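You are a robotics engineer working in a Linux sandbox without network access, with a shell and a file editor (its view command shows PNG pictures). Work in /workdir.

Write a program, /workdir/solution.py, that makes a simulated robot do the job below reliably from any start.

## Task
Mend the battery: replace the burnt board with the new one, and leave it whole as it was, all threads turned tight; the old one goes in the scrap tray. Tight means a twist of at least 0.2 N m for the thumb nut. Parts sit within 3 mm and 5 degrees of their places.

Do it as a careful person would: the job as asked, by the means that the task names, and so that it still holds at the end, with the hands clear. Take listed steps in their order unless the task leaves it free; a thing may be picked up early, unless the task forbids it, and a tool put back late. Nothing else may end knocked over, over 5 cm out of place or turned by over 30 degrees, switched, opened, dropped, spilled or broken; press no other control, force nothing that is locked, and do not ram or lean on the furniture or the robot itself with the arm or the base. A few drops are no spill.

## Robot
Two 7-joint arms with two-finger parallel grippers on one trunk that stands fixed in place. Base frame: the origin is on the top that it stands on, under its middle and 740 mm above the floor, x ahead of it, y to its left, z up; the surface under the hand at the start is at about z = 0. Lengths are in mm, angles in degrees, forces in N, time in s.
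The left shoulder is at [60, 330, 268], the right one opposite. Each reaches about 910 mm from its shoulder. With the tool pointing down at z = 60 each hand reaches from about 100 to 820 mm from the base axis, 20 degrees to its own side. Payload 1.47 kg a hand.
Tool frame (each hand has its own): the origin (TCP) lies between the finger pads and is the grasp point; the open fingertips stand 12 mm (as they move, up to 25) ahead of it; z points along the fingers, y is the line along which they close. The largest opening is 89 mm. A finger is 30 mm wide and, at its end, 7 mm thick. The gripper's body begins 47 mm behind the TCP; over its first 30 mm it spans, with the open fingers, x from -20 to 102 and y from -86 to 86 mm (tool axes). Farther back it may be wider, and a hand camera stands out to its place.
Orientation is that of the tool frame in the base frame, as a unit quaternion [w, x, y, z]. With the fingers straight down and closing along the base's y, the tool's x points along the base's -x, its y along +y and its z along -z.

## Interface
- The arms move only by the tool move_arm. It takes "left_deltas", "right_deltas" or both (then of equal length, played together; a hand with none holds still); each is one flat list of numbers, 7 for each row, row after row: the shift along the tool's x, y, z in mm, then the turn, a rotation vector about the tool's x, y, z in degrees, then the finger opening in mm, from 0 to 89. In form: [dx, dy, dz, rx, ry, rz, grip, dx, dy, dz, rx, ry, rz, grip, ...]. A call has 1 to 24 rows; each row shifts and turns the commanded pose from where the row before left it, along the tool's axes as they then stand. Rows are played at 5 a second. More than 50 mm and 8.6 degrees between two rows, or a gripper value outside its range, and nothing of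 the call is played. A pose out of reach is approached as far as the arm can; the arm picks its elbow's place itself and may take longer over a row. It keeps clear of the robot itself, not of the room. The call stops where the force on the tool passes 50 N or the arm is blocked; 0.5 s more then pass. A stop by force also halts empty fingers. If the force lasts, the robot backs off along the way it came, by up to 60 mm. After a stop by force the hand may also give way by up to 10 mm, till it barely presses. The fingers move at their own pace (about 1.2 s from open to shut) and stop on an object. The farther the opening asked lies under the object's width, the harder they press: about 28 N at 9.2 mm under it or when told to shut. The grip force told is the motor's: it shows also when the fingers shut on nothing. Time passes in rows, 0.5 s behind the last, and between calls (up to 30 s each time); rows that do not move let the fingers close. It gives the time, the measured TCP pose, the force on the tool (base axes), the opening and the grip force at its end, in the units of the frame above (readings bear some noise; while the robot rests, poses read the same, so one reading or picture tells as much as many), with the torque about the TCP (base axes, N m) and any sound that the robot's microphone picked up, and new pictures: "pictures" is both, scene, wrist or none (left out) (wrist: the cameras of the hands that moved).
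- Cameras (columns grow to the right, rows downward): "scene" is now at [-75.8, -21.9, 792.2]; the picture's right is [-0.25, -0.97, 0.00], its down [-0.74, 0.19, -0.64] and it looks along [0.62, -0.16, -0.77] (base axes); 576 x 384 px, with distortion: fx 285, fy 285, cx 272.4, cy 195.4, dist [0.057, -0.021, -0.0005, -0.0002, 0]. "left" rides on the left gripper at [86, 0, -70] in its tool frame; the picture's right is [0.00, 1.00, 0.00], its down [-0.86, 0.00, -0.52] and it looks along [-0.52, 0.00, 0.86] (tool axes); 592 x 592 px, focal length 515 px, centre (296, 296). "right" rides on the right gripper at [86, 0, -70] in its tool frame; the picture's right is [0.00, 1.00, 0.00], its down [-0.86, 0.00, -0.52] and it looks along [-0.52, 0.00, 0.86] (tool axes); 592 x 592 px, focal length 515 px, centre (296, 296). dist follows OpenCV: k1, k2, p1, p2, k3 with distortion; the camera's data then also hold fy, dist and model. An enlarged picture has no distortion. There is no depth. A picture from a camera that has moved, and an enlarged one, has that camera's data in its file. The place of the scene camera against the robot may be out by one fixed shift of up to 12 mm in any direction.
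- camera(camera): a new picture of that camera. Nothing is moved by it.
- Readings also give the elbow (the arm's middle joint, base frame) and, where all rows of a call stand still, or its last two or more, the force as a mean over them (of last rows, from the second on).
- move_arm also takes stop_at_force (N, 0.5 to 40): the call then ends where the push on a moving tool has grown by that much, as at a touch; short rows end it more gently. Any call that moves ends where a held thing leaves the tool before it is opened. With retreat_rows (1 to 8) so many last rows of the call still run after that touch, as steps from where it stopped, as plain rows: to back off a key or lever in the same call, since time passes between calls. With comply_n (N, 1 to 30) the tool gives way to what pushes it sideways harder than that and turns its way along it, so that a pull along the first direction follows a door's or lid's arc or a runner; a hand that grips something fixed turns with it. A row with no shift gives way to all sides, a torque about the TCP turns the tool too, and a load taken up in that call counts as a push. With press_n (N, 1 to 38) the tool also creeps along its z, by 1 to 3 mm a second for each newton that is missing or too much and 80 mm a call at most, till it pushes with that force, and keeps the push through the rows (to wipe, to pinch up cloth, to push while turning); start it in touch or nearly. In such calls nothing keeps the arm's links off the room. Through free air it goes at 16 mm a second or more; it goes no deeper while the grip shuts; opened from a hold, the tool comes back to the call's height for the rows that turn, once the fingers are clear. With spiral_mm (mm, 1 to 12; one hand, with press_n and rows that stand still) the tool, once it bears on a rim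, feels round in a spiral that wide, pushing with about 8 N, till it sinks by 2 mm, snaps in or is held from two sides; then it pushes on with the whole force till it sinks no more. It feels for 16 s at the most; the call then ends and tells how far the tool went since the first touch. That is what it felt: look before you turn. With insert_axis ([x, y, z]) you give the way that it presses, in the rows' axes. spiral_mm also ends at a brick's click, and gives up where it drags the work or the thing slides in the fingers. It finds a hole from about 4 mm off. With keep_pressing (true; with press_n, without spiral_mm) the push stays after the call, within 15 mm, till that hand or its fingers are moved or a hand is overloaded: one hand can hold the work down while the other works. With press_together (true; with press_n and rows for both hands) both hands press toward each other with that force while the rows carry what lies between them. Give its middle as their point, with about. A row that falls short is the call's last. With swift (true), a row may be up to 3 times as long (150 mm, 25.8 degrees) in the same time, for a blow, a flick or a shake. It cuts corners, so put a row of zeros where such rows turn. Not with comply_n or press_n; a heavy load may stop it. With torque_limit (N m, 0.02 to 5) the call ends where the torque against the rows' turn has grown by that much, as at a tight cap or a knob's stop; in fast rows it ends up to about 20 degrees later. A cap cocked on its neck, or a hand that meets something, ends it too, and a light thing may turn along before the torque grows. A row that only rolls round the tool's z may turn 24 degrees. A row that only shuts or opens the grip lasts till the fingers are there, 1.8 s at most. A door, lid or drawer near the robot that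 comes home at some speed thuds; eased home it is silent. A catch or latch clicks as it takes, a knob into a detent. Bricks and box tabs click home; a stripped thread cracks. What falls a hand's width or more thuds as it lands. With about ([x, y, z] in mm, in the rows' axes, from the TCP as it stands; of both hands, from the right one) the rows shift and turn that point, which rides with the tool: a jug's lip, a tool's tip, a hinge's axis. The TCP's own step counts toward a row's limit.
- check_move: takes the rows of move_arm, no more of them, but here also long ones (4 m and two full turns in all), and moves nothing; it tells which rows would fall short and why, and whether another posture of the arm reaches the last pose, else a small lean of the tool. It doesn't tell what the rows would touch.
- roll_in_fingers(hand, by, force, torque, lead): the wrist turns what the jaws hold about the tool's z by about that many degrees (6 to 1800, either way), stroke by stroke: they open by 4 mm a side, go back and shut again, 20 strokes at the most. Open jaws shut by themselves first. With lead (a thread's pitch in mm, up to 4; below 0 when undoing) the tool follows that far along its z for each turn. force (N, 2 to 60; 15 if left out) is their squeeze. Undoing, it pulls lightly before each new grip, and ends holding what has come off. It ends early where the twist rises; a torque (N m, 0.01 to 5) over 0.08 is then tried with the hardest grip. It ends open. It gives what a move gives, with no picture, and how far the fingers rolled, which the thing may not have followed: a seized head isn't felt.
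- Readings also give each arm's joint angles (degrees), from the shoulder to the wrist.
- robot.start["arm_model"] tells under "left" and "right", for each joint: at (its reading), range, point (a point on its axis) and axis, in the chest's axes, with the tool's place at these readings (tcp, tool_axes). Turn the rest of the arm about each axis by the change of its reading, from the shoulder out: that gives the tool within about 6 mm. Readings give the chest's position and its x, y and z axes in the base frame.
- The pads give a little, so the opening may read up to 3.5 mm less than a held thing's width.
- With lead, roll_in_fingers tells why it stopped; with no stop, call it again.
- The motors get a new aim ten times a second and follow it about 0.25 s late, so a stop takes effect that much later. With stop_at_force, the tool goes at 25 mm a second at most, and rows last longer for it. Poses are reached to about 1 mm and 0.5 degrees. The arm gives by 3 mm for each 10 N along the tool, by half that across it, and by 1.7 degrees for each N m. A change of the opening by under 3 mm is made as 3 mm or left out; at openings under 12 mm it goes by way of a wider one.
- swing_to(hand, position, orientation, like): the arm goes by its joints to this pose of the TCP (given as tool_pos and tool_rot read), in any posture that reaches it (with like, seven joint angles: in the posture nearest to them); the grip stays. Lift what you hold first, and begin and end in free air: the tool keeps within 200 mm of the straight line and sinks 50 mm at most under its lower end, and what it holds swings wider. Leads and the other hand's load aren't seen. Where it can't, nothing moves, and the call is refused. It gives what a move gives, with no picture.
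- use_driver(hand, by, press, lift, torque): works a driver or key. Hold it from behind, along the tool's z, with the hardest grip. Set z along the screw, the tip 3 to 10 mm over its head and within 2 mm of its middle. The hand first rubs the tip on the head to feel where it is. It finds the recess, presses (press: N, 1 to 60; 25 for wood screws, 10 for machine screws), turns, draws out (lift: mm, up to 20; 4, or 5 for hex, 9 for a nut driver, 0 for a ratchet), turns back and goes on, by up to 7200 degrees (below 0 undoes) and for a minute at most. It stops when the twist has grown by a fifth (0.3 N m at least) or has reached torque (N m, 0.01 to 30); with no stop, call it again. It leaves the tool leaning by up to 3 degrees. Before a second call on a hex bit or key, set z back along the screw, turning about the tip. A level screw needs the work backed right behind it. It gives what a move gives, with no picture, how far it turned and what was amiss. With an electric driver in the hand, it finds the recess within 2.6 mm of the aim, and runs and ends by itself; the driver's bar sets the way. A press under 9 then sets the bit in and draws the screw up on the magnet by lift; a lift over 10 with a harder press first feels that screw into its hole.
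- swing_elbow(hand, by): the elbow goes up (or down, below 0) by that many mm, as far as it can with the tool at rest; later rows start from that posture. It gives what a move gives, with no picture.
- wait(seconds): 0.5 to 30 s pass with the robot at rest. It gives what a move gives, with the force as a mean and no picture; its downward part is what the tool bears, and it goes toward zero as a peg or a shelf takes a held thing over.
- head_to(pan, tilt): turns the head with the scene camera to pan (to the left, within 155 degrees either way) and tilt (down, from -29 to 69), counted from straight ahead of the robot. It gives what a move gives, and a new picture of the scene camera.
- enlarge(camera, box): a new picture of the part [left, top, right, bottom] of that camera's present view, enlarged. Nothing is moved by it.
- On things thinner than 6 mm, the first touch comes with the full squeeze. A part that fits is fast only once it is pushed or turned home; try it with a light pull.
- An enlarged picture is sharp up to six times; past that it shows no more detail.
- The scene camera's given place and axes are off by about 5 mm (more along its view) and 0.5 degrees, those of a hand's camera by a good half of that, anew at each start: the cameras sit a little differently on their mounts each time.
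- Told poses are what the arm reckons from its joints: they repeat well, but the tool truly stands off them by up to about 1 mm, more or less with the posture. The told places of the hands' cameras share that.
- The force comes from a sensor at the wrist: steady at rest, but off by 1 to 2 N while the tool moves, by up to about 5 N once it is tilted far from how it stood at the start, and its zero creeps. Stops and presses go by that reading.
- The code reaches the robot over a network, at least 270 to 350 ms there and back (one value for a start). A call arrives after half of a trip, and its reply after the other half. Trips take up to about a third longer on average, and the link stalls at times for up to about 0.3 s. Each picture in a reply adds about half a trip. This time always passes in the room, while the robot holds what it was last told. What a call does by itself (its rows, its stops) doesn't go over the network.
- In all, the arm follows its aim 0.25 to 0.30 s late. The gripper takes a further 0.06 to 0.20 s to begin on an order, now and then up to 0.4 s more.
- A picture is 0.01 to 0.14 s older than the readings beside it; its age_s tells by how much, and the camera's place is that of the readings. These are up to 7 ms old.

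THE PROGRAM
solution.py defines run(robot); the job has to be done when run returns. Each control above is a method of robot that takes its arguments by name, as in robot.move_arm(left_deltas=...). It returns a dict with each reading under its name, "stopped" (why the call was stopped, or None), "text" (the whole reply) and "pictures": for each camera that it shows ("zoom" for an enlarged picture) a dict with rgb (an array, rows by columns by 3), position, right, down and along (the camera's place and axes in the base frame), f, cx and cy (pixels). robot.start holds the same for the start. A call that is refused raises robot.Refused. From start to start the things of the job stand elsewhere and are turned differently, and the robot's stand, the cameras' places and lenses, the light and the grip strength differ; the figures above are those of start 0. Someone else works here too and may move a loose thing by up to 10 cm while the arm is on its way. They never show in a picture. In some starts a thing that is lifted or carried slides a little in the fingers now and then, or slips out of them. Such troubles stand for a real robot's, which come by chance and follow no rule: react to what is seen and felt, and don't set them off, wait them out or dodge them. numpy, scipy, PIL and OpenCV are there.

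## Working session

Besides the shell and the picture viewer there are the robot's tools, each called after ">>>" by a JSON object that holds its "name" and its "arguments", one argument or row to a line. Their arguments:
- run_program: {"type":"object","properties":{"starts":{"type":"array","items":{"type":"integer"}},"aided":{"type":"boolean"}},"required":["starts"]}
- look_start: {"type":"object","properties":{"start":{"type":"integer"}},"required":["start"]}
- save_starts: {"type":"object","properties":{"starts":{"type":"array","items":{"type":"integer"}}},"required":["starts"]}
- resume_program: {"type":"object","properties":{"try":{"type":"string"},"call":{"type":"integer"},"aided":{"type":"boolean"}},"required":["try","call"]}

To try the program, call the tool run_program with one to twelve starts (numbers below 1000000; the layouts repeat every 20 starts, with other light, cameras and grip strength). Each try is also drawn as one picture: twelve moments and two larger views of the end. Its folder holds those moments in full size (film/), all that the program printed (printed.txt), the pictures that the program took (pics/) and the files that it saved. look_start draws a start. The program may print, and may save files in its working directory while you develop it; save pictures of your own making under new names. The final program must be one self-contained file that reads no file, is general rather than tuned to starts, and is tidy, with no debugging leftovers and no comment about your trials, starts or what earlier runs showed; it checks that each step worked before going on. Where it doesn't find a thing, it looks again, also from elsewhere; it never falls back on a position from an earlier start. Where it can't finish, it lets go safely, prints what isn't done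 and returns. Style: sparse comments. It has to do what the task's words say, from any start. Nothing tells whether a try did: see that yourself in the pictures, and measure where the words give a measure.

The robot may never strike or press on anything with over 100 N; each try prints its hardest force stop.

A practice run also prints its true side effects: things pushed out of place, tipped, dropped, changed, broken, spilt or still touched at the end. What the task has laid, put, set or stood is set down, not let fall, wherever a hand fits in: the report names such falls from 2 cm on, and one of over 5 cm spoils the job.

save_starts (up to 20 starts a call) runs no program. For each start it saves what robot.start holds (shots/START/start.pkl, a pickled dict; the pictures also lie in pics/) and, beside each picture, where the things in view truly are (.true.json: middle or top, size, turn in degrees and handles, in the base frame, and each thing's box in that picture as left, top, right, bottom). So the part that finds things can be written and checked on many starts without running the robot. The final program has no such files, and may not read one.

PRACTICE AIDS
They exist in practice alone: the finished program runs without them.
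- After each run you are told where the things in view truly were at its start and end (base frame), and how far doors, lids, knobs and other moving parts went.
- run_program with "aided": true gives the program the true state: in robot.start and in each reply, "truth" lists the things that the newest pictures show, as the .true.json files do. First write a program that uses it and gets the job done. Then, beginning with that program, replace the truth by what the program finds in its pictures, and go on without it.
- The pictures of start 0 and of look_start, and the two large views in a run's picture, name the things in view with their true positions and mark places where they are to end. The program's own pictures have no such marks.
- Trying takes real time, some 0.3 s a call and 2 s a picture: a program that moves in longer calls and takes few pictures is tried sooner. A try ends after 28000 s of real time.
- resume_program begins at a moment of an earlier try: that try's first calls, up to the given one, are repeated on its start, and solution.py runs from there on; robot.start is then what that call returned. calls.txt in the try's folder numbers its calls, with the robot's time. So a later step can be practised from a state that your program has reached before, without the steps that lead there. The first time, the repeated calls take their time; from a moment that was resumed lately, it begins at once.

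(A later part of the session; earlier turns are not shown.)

```bash
cd /workdir && ls && ls dev runs | head -100 && wc -l dev/*.py && cat dev/build.sh
```

```text
__pycache__
dev
pics
runs
shots
solution.py
start0
tmp
dev:
a_geom.py
b_arm.py
brief.sh
build.sh
c_view.py
d_shapes.py
e_bench.py
elbow.py
f_handle.py
fake.py
g_job.py
lib0.py
mc.py
mont.py
odd.sh
ortho.py
p1.py
p2.py
p3.py
p4.py
p5.py
p6.py
p7.py
p8.py
p9.py
rect.py
show.sh
spy.py
sub.py
swivel.py
t_leaf.py
t_leaf2.py
t_nut.py
table.py
vt.py
x_short.py
x_tilt.py

runs:
003_start1
004_start3
005_start3
006_start3
007_start3
008_start3
009_start0
009_start12
009_start4
010_start3
011_start23
011_start42
012_start23
012_start42
012_start68
012_start95
013_start3
014_start3
015_start0
015_start3
016_start0
017_start0
017_start10
017_start16
017_start5
017_start6
017_start9
018_start14
018_start17
018_start4
018_start5
019_start2
019_start9
020_start10
020_start7
021_start101
021_start102
021_start106
021_start107
021_start108
021_start111
021_start112
021_start113
021_start115
021_start116
021_start118
021_start119
022_start1
022_start11
022_start13
022_start17
022_start18
022_start7
023_start100
023_start105
023_start106
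023_start109
023_start110
023_start126
023_start146
   120 dev/a_geom.py
   187 dev/b_arm.py
   106 dev/c_view.py
   226 dev/d_shapes.py
   265 dev/e_bench.py
    24 dev/elbow.py
   401 dev/f_handle.py
    32 dev/fake.py
   306 dev/g_job.py
    82 dev/lib0.py
    34 dev/mc.py
    11 dev/mont.py
    23 dev/ortho.py
    18 dev/p1.py
    18 dev/p2.py
    32 dev/p3.py
    17 dev/p4.py
    22 dev/p5.py
    43 dev/p6.py
    63 dev/p7.py
    41 dev/p8.py
    24 dev/p9.py
    20 dev/rect.py
    32 dev/spy.py
     5 dev/sub.py
    13 dev/swivel.py
    11 dev/t_leaf.py
    12 dev/t_leaf2.py
    15 dev/t_nut.py
    13 dev/table.py
    47 dev/vt.py
     4 dev/x_short.py
    32 dev/x_tilt.py
  2299 total
#!/bin/bash
# build.sh dev [extra.py] | final
cd /workdir
if [ "$1" = final ]; then cat dev/a_geom.py dev/b_arm.py dev/c_view.py dev/d_shapes.py dev/e_bench.py dev/f_handle.py dev/g_job.py | grep -v '# dbg$' > solution.py
else cat dev/a_geom.py dev/spy.py dev/b_arm.py dev/c_view.py dev/d_shapes.py dev/e_bench.py dev/f_handle.py dev/g_job.py $2 > solution.py; fi
python3 -m py_compile solution.py && wc -l solution.py
```

```bash
cd /workdir && cat dev/g_job.py
```

```text
# ---------------------------------------------------------------- the job

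NUT_GRIP_Z = HATCH_TOP + 2.5 + TIP
NUT_WIDTH, NUT_OPEN, NUT_SHUT = NUT_GRIPS[0].width, NUT_GRIPS[0].opening, 13.0
THREAD_START = 78.0  # height of a nut that has sunk onto its stud
PITCH = 1.0
FEWEST_TURNS = 4.5  # a nut that stops sooner is jammed
TIGHT = 0.22
STROKES = ((-120, 10), (-150, 10), (-90, 10), (-95, 8), (-150, 8), (-45, 8), (-70, 6), (-145, 6), (0, 6))  # roll, rows
TRAY_ROOM = (69, 44)
ELBOW_ROOM = 250.0  # an arm that stands nearer to the bench's frame is only tucked away


class Job(Handler):
    def __init__(self, robot):
        super().__init__(robot)
        self.seat = flat(BAY_X, 0, BOARD_SEAT, 0)
        self.lid = flat(BAY_X, 0, PACK_TOP, 0)
        self.rolls = {}

    def steps(self):
        bench = self.bench
        nuts = bench.studs.items()
        return [
            ("find the things", self.survey),
            ("measure the pack", self.measure_pack),
            *[("take off a thumb nut", partial(self.remove_nut, *nut)) for nut in nuts],
            ("take off the hatch", partial(self.carry, bench.hatch)),
            ("put the burnt board in the scrap tray", partial(self.carry, bench.old, self.scrap_goals())),
            ("fit the new board", partial(self.carry, bench.new, [Goal(0, bench.pack, self.seat)])),
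            ("fit the hatch", partial(self.carry, bench.hatch, [Goal(0, bench.pack, self.lid)])),
            *[("screw a thumb nut on tight", partial(self.fit_nut, *nut)) for nut in nuts],
            ("check the closed pack", self.inspect),
        ]

    def scrap_goals(self):
        goals = []
        for x, y, yaw in itertools.product((0, -15, 15), (0, -10, 10), range(0, 360, 10)):
            place = flat(x, y, TRAY_FLOOR, yaw)
            spare = (TRAY_ROOM - abs(apply(place, self.bench.old.hull)[:, :2])).min()
            if spare >= 0:
                goals.append(Goal((18 - spare) / 10, self.bench.tray, place))
        return goals

    def survey(self):
        bench, start = self.bench, self.robot.start["pictures"]
        views = [View(start[arm.side], arm) for arm in self.arms] + [View(start["scene"]), self.overview((380, 0))]
        self.search_bench([bench.pack], views)
        self.workers = [arm for arm in self.arms if bench.to_back(arm.shoulder) > ELBOW_ROOM] or self.arms
        log("   back", bench.back, [arm.side for arm in self.workers])  # dbg
        for arm in self.arms:
            if arm not in self.workers:
                arm.tuck()
                views.append(self.overview((450, 100 * arm.sign)))
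        self.search_bench([bench.leaflet, bench.tray, bench.new], views)
        self.lay_out_pack()

    def search_bench(self, things, views):
        """Place the things roughly, and add views from elsewhere as long as one is missing."""
        for arm, least in ((None, 0.65), (self.workers[0], 0.6), (self.workers[-1], 0.4)):
            if arm:
                views += self.look_round(arm) + [self.overview((380, 150 * arm.sign))]
            things = [thing for thing in things if not self.spot(thing, views, least)]
            if self.bench.pack.pose is not None:
                self.bench.map(views)
            if not things:
                return
        raise Missing(things[0])

    def lay_out_pack(self):
        bench = self.bench
        bench.hatch.pose, bench.old.pose = bench.pack.pose @ self.lid, bench.pack.pose @ self.seat
        for nut, x in bench.studs.items():
            nut.pose = bench.pack.pose @ flat(x, 0, HATCH_TOP, 0)

    def measure_pack(self):
        arms = sorted(self.workers, key=lambda arm: -sum(self.stud_strain(arm, x) for x in STUDS_X))
        fitters = [arm for arm in arms if self.calibrate(arm)]
        if not fitters:
            raise Trouble("the pack can't be measured")
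        for thing in self.bench.things:
            thing.fitters = fitters

    def calibrate(self, arm):
        """Find the pack's pose and the hand camera's true mounting from views all round."""
        pack, views = self.bench.pack, []
        self.use(arm)
        arm.opening = WIDE
        side = np.sign(arm.present_roll() or 1)
        for x, z, roll in ((10, 240, 110), (-50, 180, 105), (110, 180, 35), (-30, 180, -35), (90, 180, -105),
                           (30, 220, -70), (30, 220, 0), (30, 220, 70)):
            if len(views) < 5 and self.travel(arm, arm.posed(apply(pack.pose, (x, 0, z)), roll * side)):
                views.append(arm.look())
        if len(views) < 4:
            return False
        T, _ = search(CLOSED_PACK, views[:1], pack.pose[:2, 3], 60, 0.0, 2.5)
        T, _ = fit(CLOSED_PACK, views[:1], T, (8, 8, 4, 1, 1, 3), (16, 10, 6))
        T, agree = fit(CLOSED_PACK, views, flat(*T[:2, 3], 0, yaw_of(T)), (8, 8, 0.3, 0.05, 0.05, 3),
                       (30, 20, 12, 7, 4, 3), (4, 4, 4, 0.7, 0.7, 0.7))
        log("   calibrated", arm.side, show(T), "%.2f" % agree, arm.mount[:3, 3], turn_of(arm.mount))  # dbg
        if agree < 0.6:
            arm.mount = np.eye(4)
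            return False
        self.adopt_pack(arm, T)
        self.lay_out_pack()
        self.bench.map(views)
        return True

    # ---- thumb nuts

    def over_stud(self, arm, x, z, roll):
        return arm.posed(apply(self.bench.pack.pose, (x, 0, z)), roll)

    def stud_strain(self, arm, x):
        return min(20, self.bench.strain(arm, self.over_stud(arm, x, NUT_GRIP_Z, 0)))

    def choose_stroke(self, nut, x):
        """Go above a stud with the arm that suits it, and choose the widest stroke that its wrist can make."""
        for arm in sorted(nut.fitters, key=lambda arm: self.stud_strain(arm, x) + CHANGE_COST * (arm is not self.active)):
            self.use(arm)
            arm.opening = AJAR
            for low, rows in STROKES:
                rolls = low + ROLL_STEP * np.arange(rows + 1)
                stroke = [self.over_stud(arm, x, NUT_GRIP_Z, roll) for roll in rolls[::-1]]
                above = [raised(T, HOVER + THREAD_START - HATCH_TOP) for T in stroke]
                if (min(self.bench.room(apply(T, hand(AJAR))) for T in stroke) > 15
                        and self.travel(arm, above[0], stroke) and arm.can_follow(above)):
                    nut.fitters, self.rolls[x] = [arm], rolls
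                    return arm, rolls
        raise Trouble("there is no room to turn a thumb nut")

    def straddle(self, arm, nut, x, z):
        """From above, bring the open fingers down round a nut on its stud."""
        arm.opening = NUT_OPEN
        arm.follow([self.over_stud(arm, x, z + 22, self.rolls[x][-1])])
        if arm.feel(raised(arm.aim, -22), 4, 8):
            raise Missing(nut)

    def unscrew(self, nut, x):
        arm, rolls = self.choose_stroke(nut, x)
        self.check_pack(arm.look(), PACK._replace(rims=PACK.rims + shifted(NUT.rims, (x, 0, nut.pose[2, 3]))))
        self.straddle(arm, nut, x, NUT_GRIP_Z)
        lead, zero, z = PITCH * np.ptp(rolls) / 360, arm.force[2], NUT_GRIP_Z
        for stroke in range(int(14 * PITCH / lead)):
            poses = [self.over_stud(arm, x, z, roll) for roll in rolls]
            back = poses[:1] + poses if stroke else []
            openings = [arm.opening] + [NUT_OPEN] * len(poses) if stroke else []
            openings += [NUT_SHUT if stroke > 1 else 0.0] * (len(poses) + 1)
            stopped = arm.play(back + poses[::-1] + [raised(poses[0], 2.6)], openings)
            if stopped or abs(arm.gap - NUT_WIDTH) > 2.5:
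                arm.fingers(NUT_OPEN)
                raise Missing(nut)
            z = min(z + lead, NUT_GRIP_Z + 6.5)
            if arm.force[2] - zero > -2.5 and not arm.feel(raised(arm.aim, 8), 2, 5):
                arm.held, arm.grip = nut, NUT_GRIPS[0]
                arm.follow([raised(arm.aim, 40)])
                return
        raise Trouble("a thumb nut doesn't come off")

    def remove_nut(self, nut, x):
        for _ in range(5):
            try:
                self.unscrew(nut, x)
            except Missing:
                self.find(nut)
            self.carry(nut)
            if not self.bench.on_stud(nut):
                return
        raise Trouble("a thumb nut can't be taken off")

    def fit_nut(self, nut, x):
        goals = [Goal(0, self.bench.pack, flat(x, 0, THREAD_START, yaw)) for yaw in range(0, 360, 30)]
        for _ in range(5):
            self.carry(nut, goals, partial(self.start_thread, x))
            arm = nut.fitters[0]
            try:
                seated = self.screw_down(arm, nut, x)
                if seated:
                    self.tighten(arm, x)
                arm.fingers(NUT_OPEN)
                arm.follow([raised(arm.aim, HOVER)])
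                nut.pose = self.bench.pack.pose @ flat(x, 0, HATCH_TOP if seated else THREAD_START, 0)
                if seated:
                    return
                self.unscrew(nut, x)
            except Missing:
                self.find(nut)
        raise Trouble("a thumb nut doesn't go down its thread")

    def start_thread(self, x, arm, _):
        """Set the held nut on its stud and turn it until the thread holds it."""
        nut, pack, rolls = arm.held, self.bench.pack, self.rolls[x]
        yaw = yaw_of(self.over_stud(arm, x, NUT_GRIP_Z, rolls[0])) - yaw_of(arm.grip.pose) - yaw_of(pack.pose)
        goal = self.bring_over(arm, [Goal(0, pack, flat(x, 0, THREAD_START, yaw))])
        if goal is None:
            return False
        for count, shift in enumerate(NUDGES[:1] + NUDGES):
            place = goal.pose @ pose(apply(flat(0, 0, 0, yaw_of(arm.grip.pose)), shift))
            arm.follow([raised(place @ arm.grip.pose, 9)])
            if count < 2 or count % 3 == 0:
                self.check_grip(arm, arm.look())
            arm.settle(raised(place @ arm.grip.pose, 7))
            zero = arm.force[2]
            arm.feel(raised(arm.aim, -9), 1.0)
            log("   nut", shift, "height %.2f" % nut.pose[2, 3])  # dbg
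            if nut.pose[2, 3] < STUD_TOP - 0.4 and self.first_turn(arm, x, zero):
                return True
        arm.follow([raised(arm.aim, 50)])
        return False

    def first_turn(self, arm, x, zero):
        """One stroke from the start of the thread, undone again unless a light pull shows that it holds."""
        place = raised(arm.aim, -0.8) @ inv(arm.grip.pose)
        turns, first = np.arange(0, np.ptp(self.rolls[x]), 8.2), arm.present_roll()
        helix = [place @ flat(0, 0, -PITCH * turn / 360, -turn) @ arm.grip.pose for turn in turns]
        if not arm.play(helix, torque_limit=0.15):
            arm.play([raised(helix[-1], 3.4)] * 3)
            holds = arm.force[2] - zero < -2.5
            arm.play(helix[-1:])
            if holds:
                return True
        arm.play(helix[:np.searchsorted(turns, arm.present_roll() - first) + 1][::-1])
        return False

    def screw_down(self, arm, nut, x):
        """Turn a nut from the start of its thread until it stops. Returns whether it went all the way."""
        turns = stops = 0
        if arm.held:
            arm.held, turns = None, np.ptp(self.rolls[x]) / 360
            arm.fingers(NUT_OPEN)
            arm.follow([self.over_stud(arm, x, NUT_GRIP_Z + 4.5, self.rolls[x][-1])])
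        else:
            self.choose_stroke(nut, x)
            self.straddle(arm, nut, x, NUT_GRIP_Z + 5)
        rolls = self.rolls[x]
        while turns < 10 and stops < (1 if turns > FEWEST_TURNS else 3):
            z = NUT_GRIP_Z + max(0, 5.2 - PITCH * turns)
            back = [self.over_stud(arm, x, z, roll) for roll in np.linspace(arm.present_roll(), rolls[0], len(rolls))]
            arm.play(back + back[-1:], [NUT_OPEN] * len(back) + [NUT_SHUT])
            if abs(arm.gap - NUT_WIDTH) > 2.5:
                arm.fingers(NUT_OPEN)
                raise Missing(nut)
            stopped = arm.play([self.over_stud(arm, x, z, roll) for roll in rolls[1:]], torque_limit=0.15)
            stops = stops + 1 if stopped else 0
            turns += (arm.present_roll() - rolls[0]) / 360
        log("   turns %.2f" % turns)  # dbg
        return stops > 0 and turns > FEWEST_TURNS

    def tighten(self, arm, x):
        """Turn on in small steps with the hardest grip until the wrist feels the twist that is asked."""
        rolls = self.rolls[x]
        for attempt in range(6):
            arm.fingers(NUT_OPEN)
            first = np.clip(arm.present_roll() - 20, rolls[0], rolls[-1] - 60)
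            arm.follow([self.over_stud(arm, x, NUT_GRIP_Z, first)])
            zero, twists = arm.twist, []
            arm.fingers(0.0)
            for roll in first + np.arange(4, 60, 4):
                arm.play([self.over_stud(arm, x, NUT_GRIP_Z, roll)])
                twists.append(arm.twist - zero)
            log("   twists", np.array(twists))  # dbg
            if max(twists) >= TIGHT + 0.02 * max(0, 2 - attempt):
                return
        raise Trouble("a thumb nut doesn't get tight")

    def inspect(self):
        arm, pack = self.active, self.bench.pack
        arm.opening = WIDE
        if self.travel(arm, arm.posed(apply(pack.pose, (BAY_X, 0, 240)), np.clip(arm.present_roll(), -110, 110))):
            view = arm.look()
            _, agree = fit(CLOSED_PACK, [view], pack.pose, LEVEL)
            log("   closed", "%.2f" % agree)  # dbg
            if agree < 0.5 or not all(self.sight(nut, view) and self.bench.on_stud(nut) for nut in self.bench.nuts):
                raise Trouble("the pack doesn't look whole")

    def withdraw(self):
        """Set down whatever is held and take the hands clear."""
        for arm in self.workers:
            with contextlib.suppress(Trouble, self.robot.Refused):
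                if arm.held:
                    self.put(arm, self.bench.spots(arm.held))
            with contextlib.suppress(Trouble, self.robot.Refused):
                if arm.held:
                    arm.feel(at_height(arm.aim, 20), 3)
                    self.let_go(arm)
            with contextlib.suppress(Trouble, self.robot.Refused):
                if not arm.held and arm.aim[2, 3] < 250:
                    arm.fingers(min(arm.gap + 7, WIDE))
                    arm.follow([at_height(arm.aim, 250)])


def run(robot):
    robot = Spy(robot)  # dbg
    job = Job(robot)
    steps = job.steps()
    for done, (name, step) in enumerate(steps):
        log("==", name)  # dbg
        try:
            step()
        except Exception as trouble:
            log(traceback.format_exc())  # dbg
            print(f"Stopped: {trouble}. Not done: " + "; ".join(name for name, _ in steps[done:]) + ".")
            break
    else:
        print("The new board is in, the pack is closed with both nuts tight, and the burnt board is in the tray.")
    job.withdraw()
```

```bash
cd /workdir && cat dev/f_handle.py
```

```text
# ---------------------------------------------------------------- handling

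HOVER, LIFT = 70.0, 55.0
TRIES = 12
LEVEL, LOOSE, ASKEW = (6, 6, 0.3, 0.1, 0.1, 6), (6, 6, 4, 4, 4, 6), (10, 10, 10, 12, 12, 10)
IN_FINGERS = (4, 1, 3, 1, 5, 1)  # along and about the axes of the tool
CHANGE_COST, RELAY_COST = 1.0, 6.0
NUDGES = [np.zeros(3)] + [radius * np.array([np.cos(angle), np.sin(angle), 0]) for radius in (1.4, 2.7)
                          for angle in np.radians((0, 180, 60, 240, 120, 300))]
Way = namedtuple("Way", "cost arm grip goal goals")


def askew(thing, T, view):
    """Poses with one edge propped up that take about the same place in the view as the level pose T."""
    ray = view.camera[:3, 3] - T[:3, 3]
    for (axis, arm), angle in itertools.product(((X, thing.half[1]), (Y, thing.half[0])), (12, -12, 25, -25, 42, -42)):
        rise = arm * abs(np.sin(np.radians(angle)))
        yield pose(ray * rise / ray[2]) @ T @ pose(turn=axis * angle)


class Handler:
    """Finds, takes, carries and sets down the loose things."""

    def __init__(self, robot):
        self.robot = robot
        self.arms = [Arm(robot, "left"), Arm(robot, "right")]
        self.bench = Bench(self.arms)
        self.workers, self.active = self.arms, None
        self.pack_by_arm = {}  # each arm reckons the pack's place a little differently

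    # ---- moving

    def travel(self, arm, goal, onward=()):
        """Go to a pose from which the arm can also follow the onward stations. Returns whether it went."""
        arm.lift_elbow()
        routes = self.bench.routes(arm, arm.aim, arm.present_roll(), goal, arm.held, arm.grip)
        for stations in itertools.islice(routes, 0, 8, 2):
            if arm.can_follow(stations + list(onward)):
                arm.follow(stations)
                return True
        return False

    def use(self, arm):
        """Take the other arm out of this one's way."""
        if arm is self.active:
            return
        for idle in self.workers:
            if idle is not arm:
                self.park(idle)
        self.active = arm
        self.bench.pack.pose = self.pack_by_arm.get(arm, self.bench.pack.pose)

    def park(self, arm):
        for bearing in (50, 30, 10, -15, -40):
            place = apply(flat(*arm.shoulder, arm.sign * bearing), (250, 0, 310))
            if self.travel(arm, arm.posed(place, np.clip(arm.present_roll(), -140, 140))):
                arm.lift_elbow()
                return
        raise Trouble(f"the {arm.side} arm can't be taken out of the way")

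    # ---- looking

    def overview(self, point):
        x, y = point[:2]
        reply = self.robot.head_to(pan=float(np.degrees(np.arctan2(y, x + 90))),
                                   tilt=float(min(68, np.degrees(np.arctan2(780, np.hypot(x + 90, y))))))
        return View(reply["pictures"]["scene"])

    def look_round(self, arm):
        """Pictures to all sides from above where the hand is."""
        arm.follow([at_height(arm.aim, max(arm.aim[2, 3], 370))])
        p, views = arm.aim[:3, 3], []
        for roll in np.array((135, 45, -45, -135)) * np.sign(arm.present_roll() or 1):
            stations = arm.sweep(arm.aim, arm.present_roll(), arm.posed(p, roll), 0)
            if arm.can_follow(stations):
                arm.follow(stations)
                views.append(self.past_load(arm, arm.look()))
        return views

    def past_load(self, arm, view):
        return view.behind(apply(arm.held.pose, arm.held.hull)) if arm.held else view

    def sightings(self, thing, view, radius, levels):
        """What may be the thing near its last place in a hand camera's view, as (quality, pose, lie)."""
        bench, found, places = self.bench, [], []
        view = bench.unmistakable(thing, view)
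        clear = view.under(apply(bench.pack.pose, PACK_ROOF), apply(bench.pack.pose, BAY_MOUTH))

        def measure(lie, start, play, doubt):
            T, agree = fit(lie.shape, [clear], start, play, (16, 10, 6, 4, 3))
            log("   sight", thing.name, [l is lie for l in thing.lies].index(True), show(start), show(T), "%.2f %.2f" % (agree, likeness(lie.shape, [view], T)))  # dbg
            if apply(T, thing.hull)[:, 2].min() > -3:
                found.append((agree - doubt - 1.5 * max(0, 0.55 - likeness(lie.shape, [view], T)), T, lie))

        for z in levels:
            rough, like = search(thing.lies[0].shape, [view], thing.pose[:2, 3], radius, z, max(2.5, radius / 60),
                                 partial(bench.has_level, z))
            if like > 0.25 and bench.has_level(z, rough[:3, 3]):
                places.append(rough)
        for rough, lie in itertools.product(places, thing.lies):
            if len(thing.lies) > 1:
                rough, _ = search(lie.shape, [view], rough[:2, 3], 14, rough[2, 3], 1.0)
            measure(lie, rough, LEVEL, 0)
            measure(lie, rough, LOOSE, 0.15)
        if thing in bench.plates:
            if tilt_of(thing.pose) > 4:
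                measure(thing.lie, thing.pose, LOOSE, 0)
            if not any(quality > 0.84 for quality, _, _ in found):
                for start in [T for rough in places for T in askew(thing, rough, view)]:
                    measure(thing.lie, start, ASKEW, 0.1)
        return found

    def accept(self, thing, sightings, least=0.55):
        quality, T, lie = max(sightings, key=itemgetter(0), default=(0, None, None))
        log("   seen", thing.name, "%.2f" % quality, T is not None and show(T), [l is lie for l in thing.lies + (lie,)].index(True))  # dbg
        if quality > least:
            thing.adopt(T, lie)
        return quality > least

    def sight(self, thing, view):
        """Measure a thing that is about where it was. Returns whether it was seen."""
        return self.accept(thing, self.sightings(thing, view, 45, [self.bench.level_under(thing)]))

    def spot(self, thing, views, least=0.55):
        """Place a thing roughly, anywhere on the bench. Returns whether it was seen."""
        views = [self.bench.unmistakable(thing, view) for view in views]
        shape, step = thing.lies[0].shape, min(8.0, max(4.0, thing.half[1] / 6))
        within, yaws = partial(self.bench.could_hold, thing), self.bench.likely_yaws(thing)
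        T, like = max((search(shape, some, (420, 0), 640, 0.0, step, within, yaws)
                       for some in [views] + [[view] for view in views[:-1] if shape.rims]), key=itemgetter(1))
        log("   spot", thing.name, "%.2f" % like, show(T))  # dbg
        if like > least:
            thing.adopt(T)
        return like > least

    def seek(self, thing):
        """Look for a thing from above its last place. Returns whether it was seen."""
        arm, found, levels = self.active, [], self.bench.levels(thing)
        for z, turn in ((240, 0), (240, 120), (240, -120), (380, 0), (380, 120)):
            roll = np.clip(wrap(arm.present_roll() + turn), -140, 140)
            if self.travel(arm, arm.posed([*thing.pose[:2, 3], z], roll)) or not turn:
                found += self.sightings(thing, self.past_load(arm, arm.look()), 220, levels)
                if self.accept(thing, found, 0.75):
                    return True
        return self.accept(thing, found)

    def find(self, thing):
        """Look for a thing that has been moved or has fallen: from above, then from everywhere."""
        arm = self.active
        arm.follow([raised(arm.aim, 40)])
        if not arm.held:
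            arm.opening = WIDE
        if self.seek(thing):
            return
        views = [self.overview(thing.pose[:3, 3])]
        if not (self.spot(thing, views, 0.45) and self.seek(thing)):
            views = [view for worker in self.workers for view in self.look_round(worker)] + views
            if not self.spot(thing, views, 0.45):
                raise Missing(thing)
            self.seek(thing)

    def check_pack(self, view, shape=PACK):
        T, agree = fit(shape, [view], self.bench.pack.pose, (0.7, 0.7, 0.2, 0.05, 0.05, 0.3), (7, 4, 3))
        log("   pack", show(T), "%.2f" % agree)  # dbg
        if agree > 0.6:
            self.adopt_pack(view.arm, T)

    def adopt_pack(self, arm, T):
        self.bench.pack.pose = self.pack_by_arm[arm] = flat(*T[:2, 3], 0, yaw_of(T))

    def check_grip(self, arm, view):
        """Measure how the held thing sits in the fingers."""
        thing, view = arm.held, copy.copy(view)
        if thing.fallen:
            return
        view.gap = max(view.gap, 2 * thing.half[1] + 10) if not thing.shape.symmetry else view.gap
        frame = flat(0, 0, 0, yaw_of(arm.grip.pose))
        shape, found = turned(thing.lie.held_shape, inv(frame)), []
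        for slide in ((0, 0, 0), (4, 0, 0), (-4, 0, 0), (0, 0, -4), (0, -8, 0), (0, 8, 0)):
            start = arm.tool @ pose((slide[0], 0, -slide[2])) @ inv(arm.grip.pose) @ frame @ pose(turn=(0, slide[1], 0))
            found.append(fit(shape, [view], start, IN_FINGERS, (16, 10, 6, 4, 3)))
            if found[-1][1] > 0.82:
                break
        T, agree = max(found, key=lambda f: f[1])
        log("   in hand", thing.name, (inv(frame) @ arm.grip.pose @ inv(arm.tool) @ T)[:3, 3], turn_of(inv(frame) @ arm.grip.pose @ inv(arm.tool) @ T), "%.2f" % agree, len(found), show(T @ inv(frame)))  # dbg
        if agree > 0.5:
            thing.pose = T @ inv(frame)
            arm.grip = arm.grip._replace(pose=inv(thing.pose) @ arm.tool)

    # ---- planning

    def effort(self, arm, thing, grip, place):
        T = place @ grip.pose
        strain = self.bench.strain(arm, T, thing, grip.opening)
        return strain if np.isinf(strain) else max(strain, self.bench.strain(arm, backed(T, HOVER), thing))

    def ranked(self, arm, thing, grip, goals, keep):
        """The goals that are easiest with this grip, as (cost, goal)."""
        best = []
        for goal in sorted(goals, key=by_cost):
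            if len(best) == keep and goal.cost >= best[-1][0]:
                break
            cost = goal.cost + self.effort(arm, thing, grip, goal.pose)
            if np.isfinite(cost):
                best = sorted(best + [(cost, goal)], key=by_cost)[:keep]
        return best

    def holds(self, thing, grips, in_pack):
        return [(grip.cost + CHANGE_COST * (arm is not self.active), arm, grip)
                for arm in (thing.fitters if in_pack else self.workers) for grip in grips]

    def ways(self, thing, grips, goals):
        pack, ways = self.bench.pack, []
        in_pack = pack.distance(thing.pose[:3, 3]) < 0 or any(goal.base is pack for goal in goals)
        for cost, arm, grip in self.holds(thing, grips, in_pack):
            cost += self.effort(arm, thing, grip, thing.pose)
            if np.isfinite(cost):
                cost += self.bench.cramp(thing, grip)
                ways += [Way(cost + more, arm, grip, goal, goals)
                         for more, goal in self.ranked(arm, thing, grip.release, goals, 2)]
        return sorted(ways, key=by_cost)

    def handy(self, thing, spot):
        """Whether the thing, once upright at this spot, is easy to take again."""
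        return any(self.effort(arm, thing, grip, spot.pose) < 1
                   for arm in self.workers for grip in thing.lies[0].grips[::3])

    def stopovers(self, thing, grips, goals):
        """Spots on the mat from which one of these grips brings the thing to one of the goals."""
        holds = self.holds(thing, grips, any(goal.base is self.bench.pack for goal in goals))
        ends = sorted(((cost + more, arm, grip) for cost, arm, grip in holds
                       for more, _ in self.ranked(arm, thing, grip.release, goals, 1)), key=by_cost)[:4]
        spots = [spot._replace(cost=spot.cost + RELAY_COST + min(
            (cost + self.effort(arm, thing, grip, spot.pose) for cost, arm, grip in ends), default=np.inf))
            for spot in self.bench.spots(thing)]
        return sorted((spot for spot in spots if np.isfinite(spot.cost)), key=by_cost)[:150]

    def choices(self, thing, goals):
        """The ways to try in turn: the easy direct ones, then the others and those with a stopover."""
        grips = thing.lie.grips
        if thing.fallen:
            goals = [spot for spot in self.bench.spots(thing, 800) if self.handy(thing, spot)]
        ways = self.ways(thing, grips, goals)
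        easy = [way for way in ways if way.cost < RELAY_COST + 2]
        yield easy
        relays = self.ways(thing, thing.lie.spare_grips or grips, self.stopovers(thing, grips, goals))
        yield sorted(ways[len(easy):] + relays, key=by_cost)

    def approach(self, thing, goals):
        """Choose a way that the arm can follow to its end, and go above the thing."""
        for ways in self.choices(thing, goals):
            for arm in dict.fromkeys(way.arm for way in ways):
                for way in [way for way in ways if way.arm is arm][:20]:
                    if self.start_on(thing, way):
                        return way
        raise Trouble(f"no hand can bring the {thing.name} to its place")

    def start_on(self, thing, way):
        arm, first, last = way.arm, thing.pose @ way.grip.pose, way.goal.pose @ way.grip.release.pose
        carried = next(self.bench.routes(arm, raised(first, LIFT), arm.roll(first), backed(last, HOVER),
                                         thing, way.grip), None)
        log("   way", thing.name, arm.side, "%.1f" % way.cost, "grip %.0f/%.0f" % (yaw_of(way.grip.pose), tilt_of(way.grip.pose) * np.sign(way.grip.pose[2, 0])), show(way.goal.pose), "rolls %.0f %.0f stretch %.0f %.0f" % (arm.roll(first), arm.roll(last), arm.stretch(first), arm.stretch(last)), "z", carried and int(carried[1][2, 3]))  # dbg
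        if carried is None:
            return False
        self.use(arm)
        arm.opening = AJAR
        return self.travel(arm, backed(first, HOVER), [first] + carried + [last])

    # ---- taking and setting down

    def take(self, thing, goals):
        for _ in range(TRIES):
            way = self.approach(thing, goals)
            arm, grip, expected, lie = way.arm, way.grip, thing.pose, thing.lie
            if not self.sight(thing, arm.look()):
                raise Missing(thing)
            shift, turn = apart(expected, thing.pose)
            if shift < 15 and turn < 8 and thing.lie is lie:
                break
        else:
            raise Missing(thing)
        T = thing.pose @ grip.pose
        arm.opening = grip.opening
        arm.settle(backed(T, 36))
        T = backed(arm.aim, -36)
        blocked = arm.feel(T, 4, 8)
        if not blocked:
            arm.fingers(max(0, grip.width - 12))
        if blocked or abs(arm.gap - grip.width) > 2.5:
            arm.fingers(grip.opening)
            arm.follow([backed(arm.aim, HOVER)])
            thing.failures.append(T)
            raise Missing(thing)
        arm.held, arm.grip = thing, grip
        if arm.feel(raised(T, 20), 4, 12):
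            arm.feel(T)
            self.let_go(arm)
            thing.failures.append(T)
            raise Missing(thing)
        arm.follow([raised(T, LIFT)])
        arm.grip = grip.release
        return way

    def let_go(self, arm):
        arm.held = None
        arm.fingers(arm.grip.opening)
        arm.follow([backed(arm.aim, HOVER)])

    def bring_over(self, arm, goals):
        """Carry the held thing above the easiest goal, and measure both there."""
        thing, bench = arm.held, self.bench
        for _ in range(TRIES):
            for _, goal in self.ranked(arm, thing, arm.grip, goals, 12):
                T = goal.pose @ arm.grip.pose
                if self.travel(arm, backed(T, HOVER), [T]):
                    break
            else:
                return None
            view, expected = arm.look(), goal.pose
            self.check_grip(arm, view)
            view = self.past_load(arm, view)
            if goal.base is bench.pack:
                self.check_pack(view, OPEN_PACK if thing is bench.new else PACK)
            elif goal.base and not self.sight(goal.base, view):
                self.find(goal.base)
                continue
            elif not goal.base and bench.occupied(thing, goal.pose, view):
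                log("   OCCUPIED", show(goal.pose))  # dbg
                goals = [other for other in goals if apart(other.pose, goal.pose)[0] > 50]
                continue
            if apart(expected, goal.pose)[0] < 20:
                return goal
        return None

    def put(self, arm, goals):
        """Set the held thing down at a goal. Returns whether it is seen to lie there."""
        thing, goal = arm.held, self.bring_over(arm, goals)
        if goal is None:
            return False
        exact = goal.base is self.bench.pack
        for shift in NUDGES[:1] + NUDGES[:7 if exact else 1]:
            T = goal.pose @ pose(shift) @ arm.grip.pose
            gap = 30 if goal.base else 15
            arm.settle(raised(T, gap))
            arm.feel(raised(arm.aim, -gap - 3))
            height = thing.pose[2, 3] - goal.pose[2, 3]
            log("   put", thing.name, shift, "height %.2f" % height)  # dbg
            if height < (2.0 if exact else 10.0):
                break
            arm.follow([raised(T, 30)])
            self.check_grip(arm, arm.look())
        else:
            arm.follow([raised(arm.aim, 40)])
            self.bench.block(goal.pose)
            return False
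        self.let_go(arm)
        if thing.fallen:
            self.find(thing)
            return False
        arm.fingers(AJAR)
        view = arm.look()
        if not self.sight(thing, view):
            raise Missing(thing)
        if exact:
            self.check_pack(view, OPEN_PACK if thing is self.bench.new else PACK)
        elif goal.base and not self.sight(goal.base, view):
            self.find(goal.base)
        shift, turn = apart(goal.pose, thing.pose)
        return shift < 2.2 and turn < 2.5 if exact else shift < 15 or not goal.base

    def carry(self, thing, goals=None, setter=None):
        """Bring a thing to one of the goals, or else aside, whatever happens to it on the way.

        A nut that lands on its stud is left there, as the thread may hold it.
        """
        for _ in range(TRIES):
            arm = next((arm for arm in self.arms if arm.held is thing), None)
            if not arm and (self.bench.on_stud(thing) or not goals and self.bench.lies_aside(thing)):
                return
            try:
                targets = final = goals or self.bench.spots(thing)
                if not arm:
                    way = self.take(thing, final)
                    arm, targets = way.arm, way.goals
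                if targets is not final:
                    self.put(arm, targets)
                elif (setter or self.put)(arm, targets):
                    return
                if arm.held and goals:
                    self.put(arm, self.bench.spots(thing))
            except Missing as missing:
                log("   MISSING", missing.thing.name)  # dbg
                self.find(missing.thing)
            except Bump:
                log("   BUMP")  # dbg
                self.bench.headroom += 25
                if self.bench.headroom > 80:
                    raise
        raise Trouble(f"the {thing.name} doesn't stay in the fingers or doesn't go to its place")
```

```bash
cd /workdir && cat dev/b_arm.py dev/spy.py
```

```text
# ---------------------------------------------------------------- arms

TIP = 24.5  # fingertips ahead of the TCP at a narrow opening
FINGER_HALF = 15.0
WRIST_BACK, WRIST_OFFSET = 247.0, 76.0
REACH = (152.0, 643.0)  # from the shoulder to the wrist centre
ROLL_STEP = 23.9
WIDE, AJAR = 89.0, 60.0


def grip_pose(turn, height, lean=0.0, shift=0.0):
    """Tool pose in a thing's frame, with the fingers' lowest edge at this height. Leaning lifts the camera."""
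    corner = FINGER_HALF * np.sin(np.radians(lean))
    return backed(pose(turn=(0, 0, turn)) @ pose((corner + shift, 0, height + abs(corner)), (180, 0, 0))
                  @ pose(turn=(0, lean, 0)), TIP)


class Arm:
    """One arm. `tool` is its measured pose, `aim` the commanded one, `grip` how it holds `held`."""

    def __init__(self, robot, side):
        self.robot, self.side = robot, side
        self.sign = 1 if side == "left" else -1
        self.shoulder = np.add(robot.start["chest position"], robot.start["arm_model"][side]["point"][0])
        self.mount = np.eye(4)
        self.held = self.grip = None
        self.read(robot.start)
        self.aim = self.first_tool = self.tool
        self.opening = WIDE

    def read(self, reply):
        w, x, y, z = reply[self.side + "_tool_rot"]
        self.tool = pose(reply[self.side + "_tool_pos"], Rotation.from_quat([x, y, z, w]).as_rotvec(degrees=True))
        self.force = np.array(reply[self.side + "_force"])
        self.twist = reply[self.side + "_moment"][2]
        self.gap = reply[self.side + "_finger_gap"]
        self.joints = reply[self.side + "_joint angles"]
        self.elbow = np.array(reply[self.side + "_elbow"])

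    def check_hold(self):
        thing = self.held
        if thing:
            thing.pose = self.tool @ inv(self.grip.pose)
            if self.gap < self.grip.width - 4:
                self.held = None
                raise Missing(thing)

    def look(self):
        reply = self.robot.move_arm(**self.rows([self.aim], [self.opening]), pictures="wrist")
        self.read(reply)
        self.check_hold()
        return View(reply["pictures"][self.side], self)

    def outward(self, p, axis):
        v = p - WRIST_BACK * axis - self.shoulder
        return unit(v - (v @ axis) * axis)

    def stretch(self, T):
        p, axis = T[:3, 3], T[:3, 2]
        return norm(p - WRIST_BACK * axis - WRIST_OFFSET * self.outward(p, axis) - self.shoulder)

    def roll(self, T):
        """Angle of the last joint about the tool's z, with the elbow up."""
        out = self.outward(T[:3, 3], T[:3, 2])
        return np.degrees(np.arctan2(np.cross(out, T[:3, 0]) @ T[:3, 2], out @ T[:3, 0]))

    def present_roll(self):
        joint = -self.sign * self.joints[6]
        return joint + wrap(self.roll(self.aim) - joint)

    def posed(self, p, roll, axis=-Z):
        p = np.asarray(p, float)
        out = self.outward(p, axis)
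        T = pose(p)
        T[:3, :3] = np.column_stack([out, np.cross(axis, out), axis])
        return T @ pose(turn=(0, 0, roll))

    def sweep(self, start, roll, goal, bend):
        """Stations that keep the last joint within its range; with bend 1 they circle the shoulder."""
        a, b = start[:3, 3] - self.shoulder, goal[:3, 3] - self.shoulder
        bearing = np.arctan2(a[1], a[0])
        swing = np.radians(wrap(np.degrees(np.arctan2(b[1], b[0]) - bearing)))
        count = int(np.clip(max(norm(b - a) / 70, abs(self.roll(goal) - roll) / 32), 0, 7)) + 1
        stations = []
        for t in np.arange(1, count + 1) / count:
            straight = a + t * (b - a)
            radius, angle = (1 - t) * norm(a[:2]) + t * norm(b[:2]), bearing + t * swing
            circling = np.array([radius * np.cos(angle), radius * np.sin(angle), straight[2]])
            stations.append(self.posed(self.shoulder + straight + bend * (circling - straight),
                                       (1 - t) * roll + t * self.roll(goal),
                                       unit((1 - t) * start[:3, 2] + t * goal[:3, 2])))
        return stations

    def reckon(self, joints):
        """The tool's pose at these joint angles."""
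        model, T = self.robot.start["arm_model"][self.side], np.eye(4)
        points = np.add(model["point"], self.robot.start["chest position"])
        for point, axis, angle in zip(points, np.array(model["axis"]), np.subtract(joints, model["at"])):
            T = T @ pose(point, axis * angle) @ pose(-point)
        return T @ self.first_tool

    def tuck(self):
        """Draw the hand up and in by the forearm and the wrist alone, so that the elbow stays where it is."""
        def sprawl(joints):
            T = self.reckon(joints)
            p = T[:3, 3] - self.shoulder
            return np.hypot(norm(p[:2]) - 250, p[2] - 330) + tilt_of(T)

        q = self.joints
        postures = [[*q[:3], elbow, q[4], wrist, q[6]] for elbow in range(35, 120, 5) for wrist in range(90, 170, 10)]
        for joints in sorted(postures, key=sprawl)[:24:4]:
            T = self.reckon(joints)
            x, y, z, w = Rotation.from_matrix(T[:3, :3]).as_quat().tolist()
            with contextlib.suppress(self.robot.Refused):
                self.read(self.robot.swing_to(hand=self.side, position=T[:3, 3].tolist(), orientation=[w, x, y, z],
                                              like=joints))
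                self.aim = self.tool
                return

    def lift_elbow(self):
        """The elbow wanders aside as the hand turns; bring it back up."""
        across = unit(np.cross(Z, backed(self.tool, WRIST_BACK)[:3, 3] - self.shoulder))
        if abs((self.elbow - self.shoulder) @ across) > 100:
            with contextlib.suppress(self.robot.Refused):
                self.read(self.robot.swing_elbow(hand=self.side, by=300))

    def rows(self, poses, openings):
        rows = []
        for last, T, opening in zip([self.aim] + poses, poses, openings):
            D = inv(last) @ T
            rows += [*D[:3, 3], *turn_of(D), opening]
        return {self.side + "_deltas": [round(float(v), 4) for v in rows]}

    def can_follow(self, stations):
        picks = np.unique(np.linspace(0, len(stations) - 1, 24).round().astype(int))
        try:
            reply = self.robot.check_move(**self.rows([stations[i] for i in picks], [self.opening] * 24))
        except self.robot.Refused:
            return False
        return "fall short" not in reply["text"]

    def play(self, poses, openings=None, **options):
        """Follow the poses, one a row. Returns why the arm stopped early, or None."""
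        openings = openings or [self.opening] * len(poses)
        for i in range(0, len(poses), 24):
            start, part = self.aim, poses[i:i + 24]
            reply = self.robot.move_arm(**self.rows(part, openings[i:]), **options)
            self.read(reply)
            self.aim, self.opening = part[-1], openings[i + len(part) - 1]
            stopped = reply["stopped"] or (apart(self.tool, self.aim)[0] > 12 and "it fell short")
            if stopped:
                on_line = "row's line" in stopped
                self.aim = nearest(through(start, part, 0.1), self.tool) if on_line else self.tool
            self.check_hold()
            if stopped:
                return stopped
        return None

    def follow(self, stations):
        """Pass the stations in free air and come to rest at the last. When stopped, back off."""
        poses = [self.aim] + through(self.aim, stations)
        stopped = self.play(poses[1:] + stations[-1:])
        if stopped:
            reached = np.argmin([sum(apart(T, self.tool)) for T in poses])
            self.play(through(self.aim, poses[max(0, reached - 2):max(1, reached)][::-1]))
            raise Bump(f"the {self.side} arm was stopped ({stopped})")

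    def settle(self, T):
        """Come to rest at T, and make up for what the joints lag behind."""
        self.follow([T])
        for _ in range(3):
            shift, turn = apart(self.tool, T)
            if shift > 0.5 or turn > 0.4:
                self.follow([T @ inv(self.tool) @ self.aim])

    def feel(self, T, step=1.5, force=4):
        """Move to T in short rows. Returns whether a touch ended it."""
        return bool(self.play(line(self.aim, T, step), stop_at_force=force))

    def rest(self, rows=2):
        self.play([self.aim] * rows)

    def fingers(self, opening):
        self.opening = opening
        self.rest(1)




_log = open("log.txt", "w")
np.set_printoptions(precision=2, suppress=True, linewidth=250)
def log(*a): _log.write(" ".join(str(x) for x in a) + "\n"); _log.flush()
import traceback
def show(T): return "(%.1f %.1f %.1f|%.1f %.1f)" % (*T[:3, 3], yaw_of(T), tilt_of(T))
class Spy:
    def __init__(s, robot):
        s._r = robot; s.start = robot.start; s.Refused = robot.Refused; s.n = 0; s.truth = robot.start.get("truth", []); s.last = None
    def __getattr__(s, name):
        def call(**k):
            s.n += 1
            try: r = getattr(s._r, name)(**k)
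            except s.Refused as e: log("#%d %s REFUSED %s" % (s.n, name, str(e)[:200])); raise
            s.truth = r.get("truth", s.truth)
            side = "left" if ("left_deltas" in k or k.get("hand") == "left" or k.get("camera") == "left") else "right"
            opts = {a: b for a, b in k.items() if "deltas" not in a and a != "hand"}
            extra = " / ".join(l for l in r["text"].split("\n") if not l.startswith(("left_", "right_", "chest", "head pan", "clock", "left joints", "right joints", "stops so far")))
            extra = extra.replace("; the commanded pose now lies on the row's line, as far along as the tool got", "").replace("the force on the tool changed by as much as was asked", "TOUCH")
            t = ""
            if side + "_tool_pos" in r and name != "camera":
                w, x, y, z = r[side + "_tool_rot"]; R = Rotation.from_quat([x, y, z, w]).as_matrix()
                d = k.get(side + "_deltas", [])
                t = "t%.0f n%d g%s p%s yaw%.1f tilt%.1f q%s F%s Mz%.2f gap%.1f/%.0f" % (r["clock"], len(d) // 7, d[-1] if d else "", r[side + "_tool_pos"], np.degrees(np.arctan2(R[1, 0], R[0, 0])), tilt_of(R), [int(v) for v in r[side + "_joint angles"]], r[side + "_force"], r[side + "_moment"][2], r[side + "_finger_gap"], r[side + "_grip_force"])
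            if name == "check_move": log("#%d check %s %s" % (s.n, side[0].upper(), "ok" if "fall short" not in r["text"] else extra[:330])); return r
            log("#%d %s %s %s %s %s" % (s.n, name[:5], side[0].upper(), opts or "", t.replace(", ", ","), extra[:260]))
            cur = {str((x["name"][:7], x["centre"], x["yaw"], x["tilt"])).replace(" ", "").replace(".0", "").replace("'", "") for x in s.truth if "centre" in x}
            if s.last is not None and cur - s.last: log("      T", *sorted(cur - s.last))
            s.last = cur if s.last is None else cur | {c for c in s.last if c[:8] not in {d[:8] for d in cur}}
            return r
        return call
```

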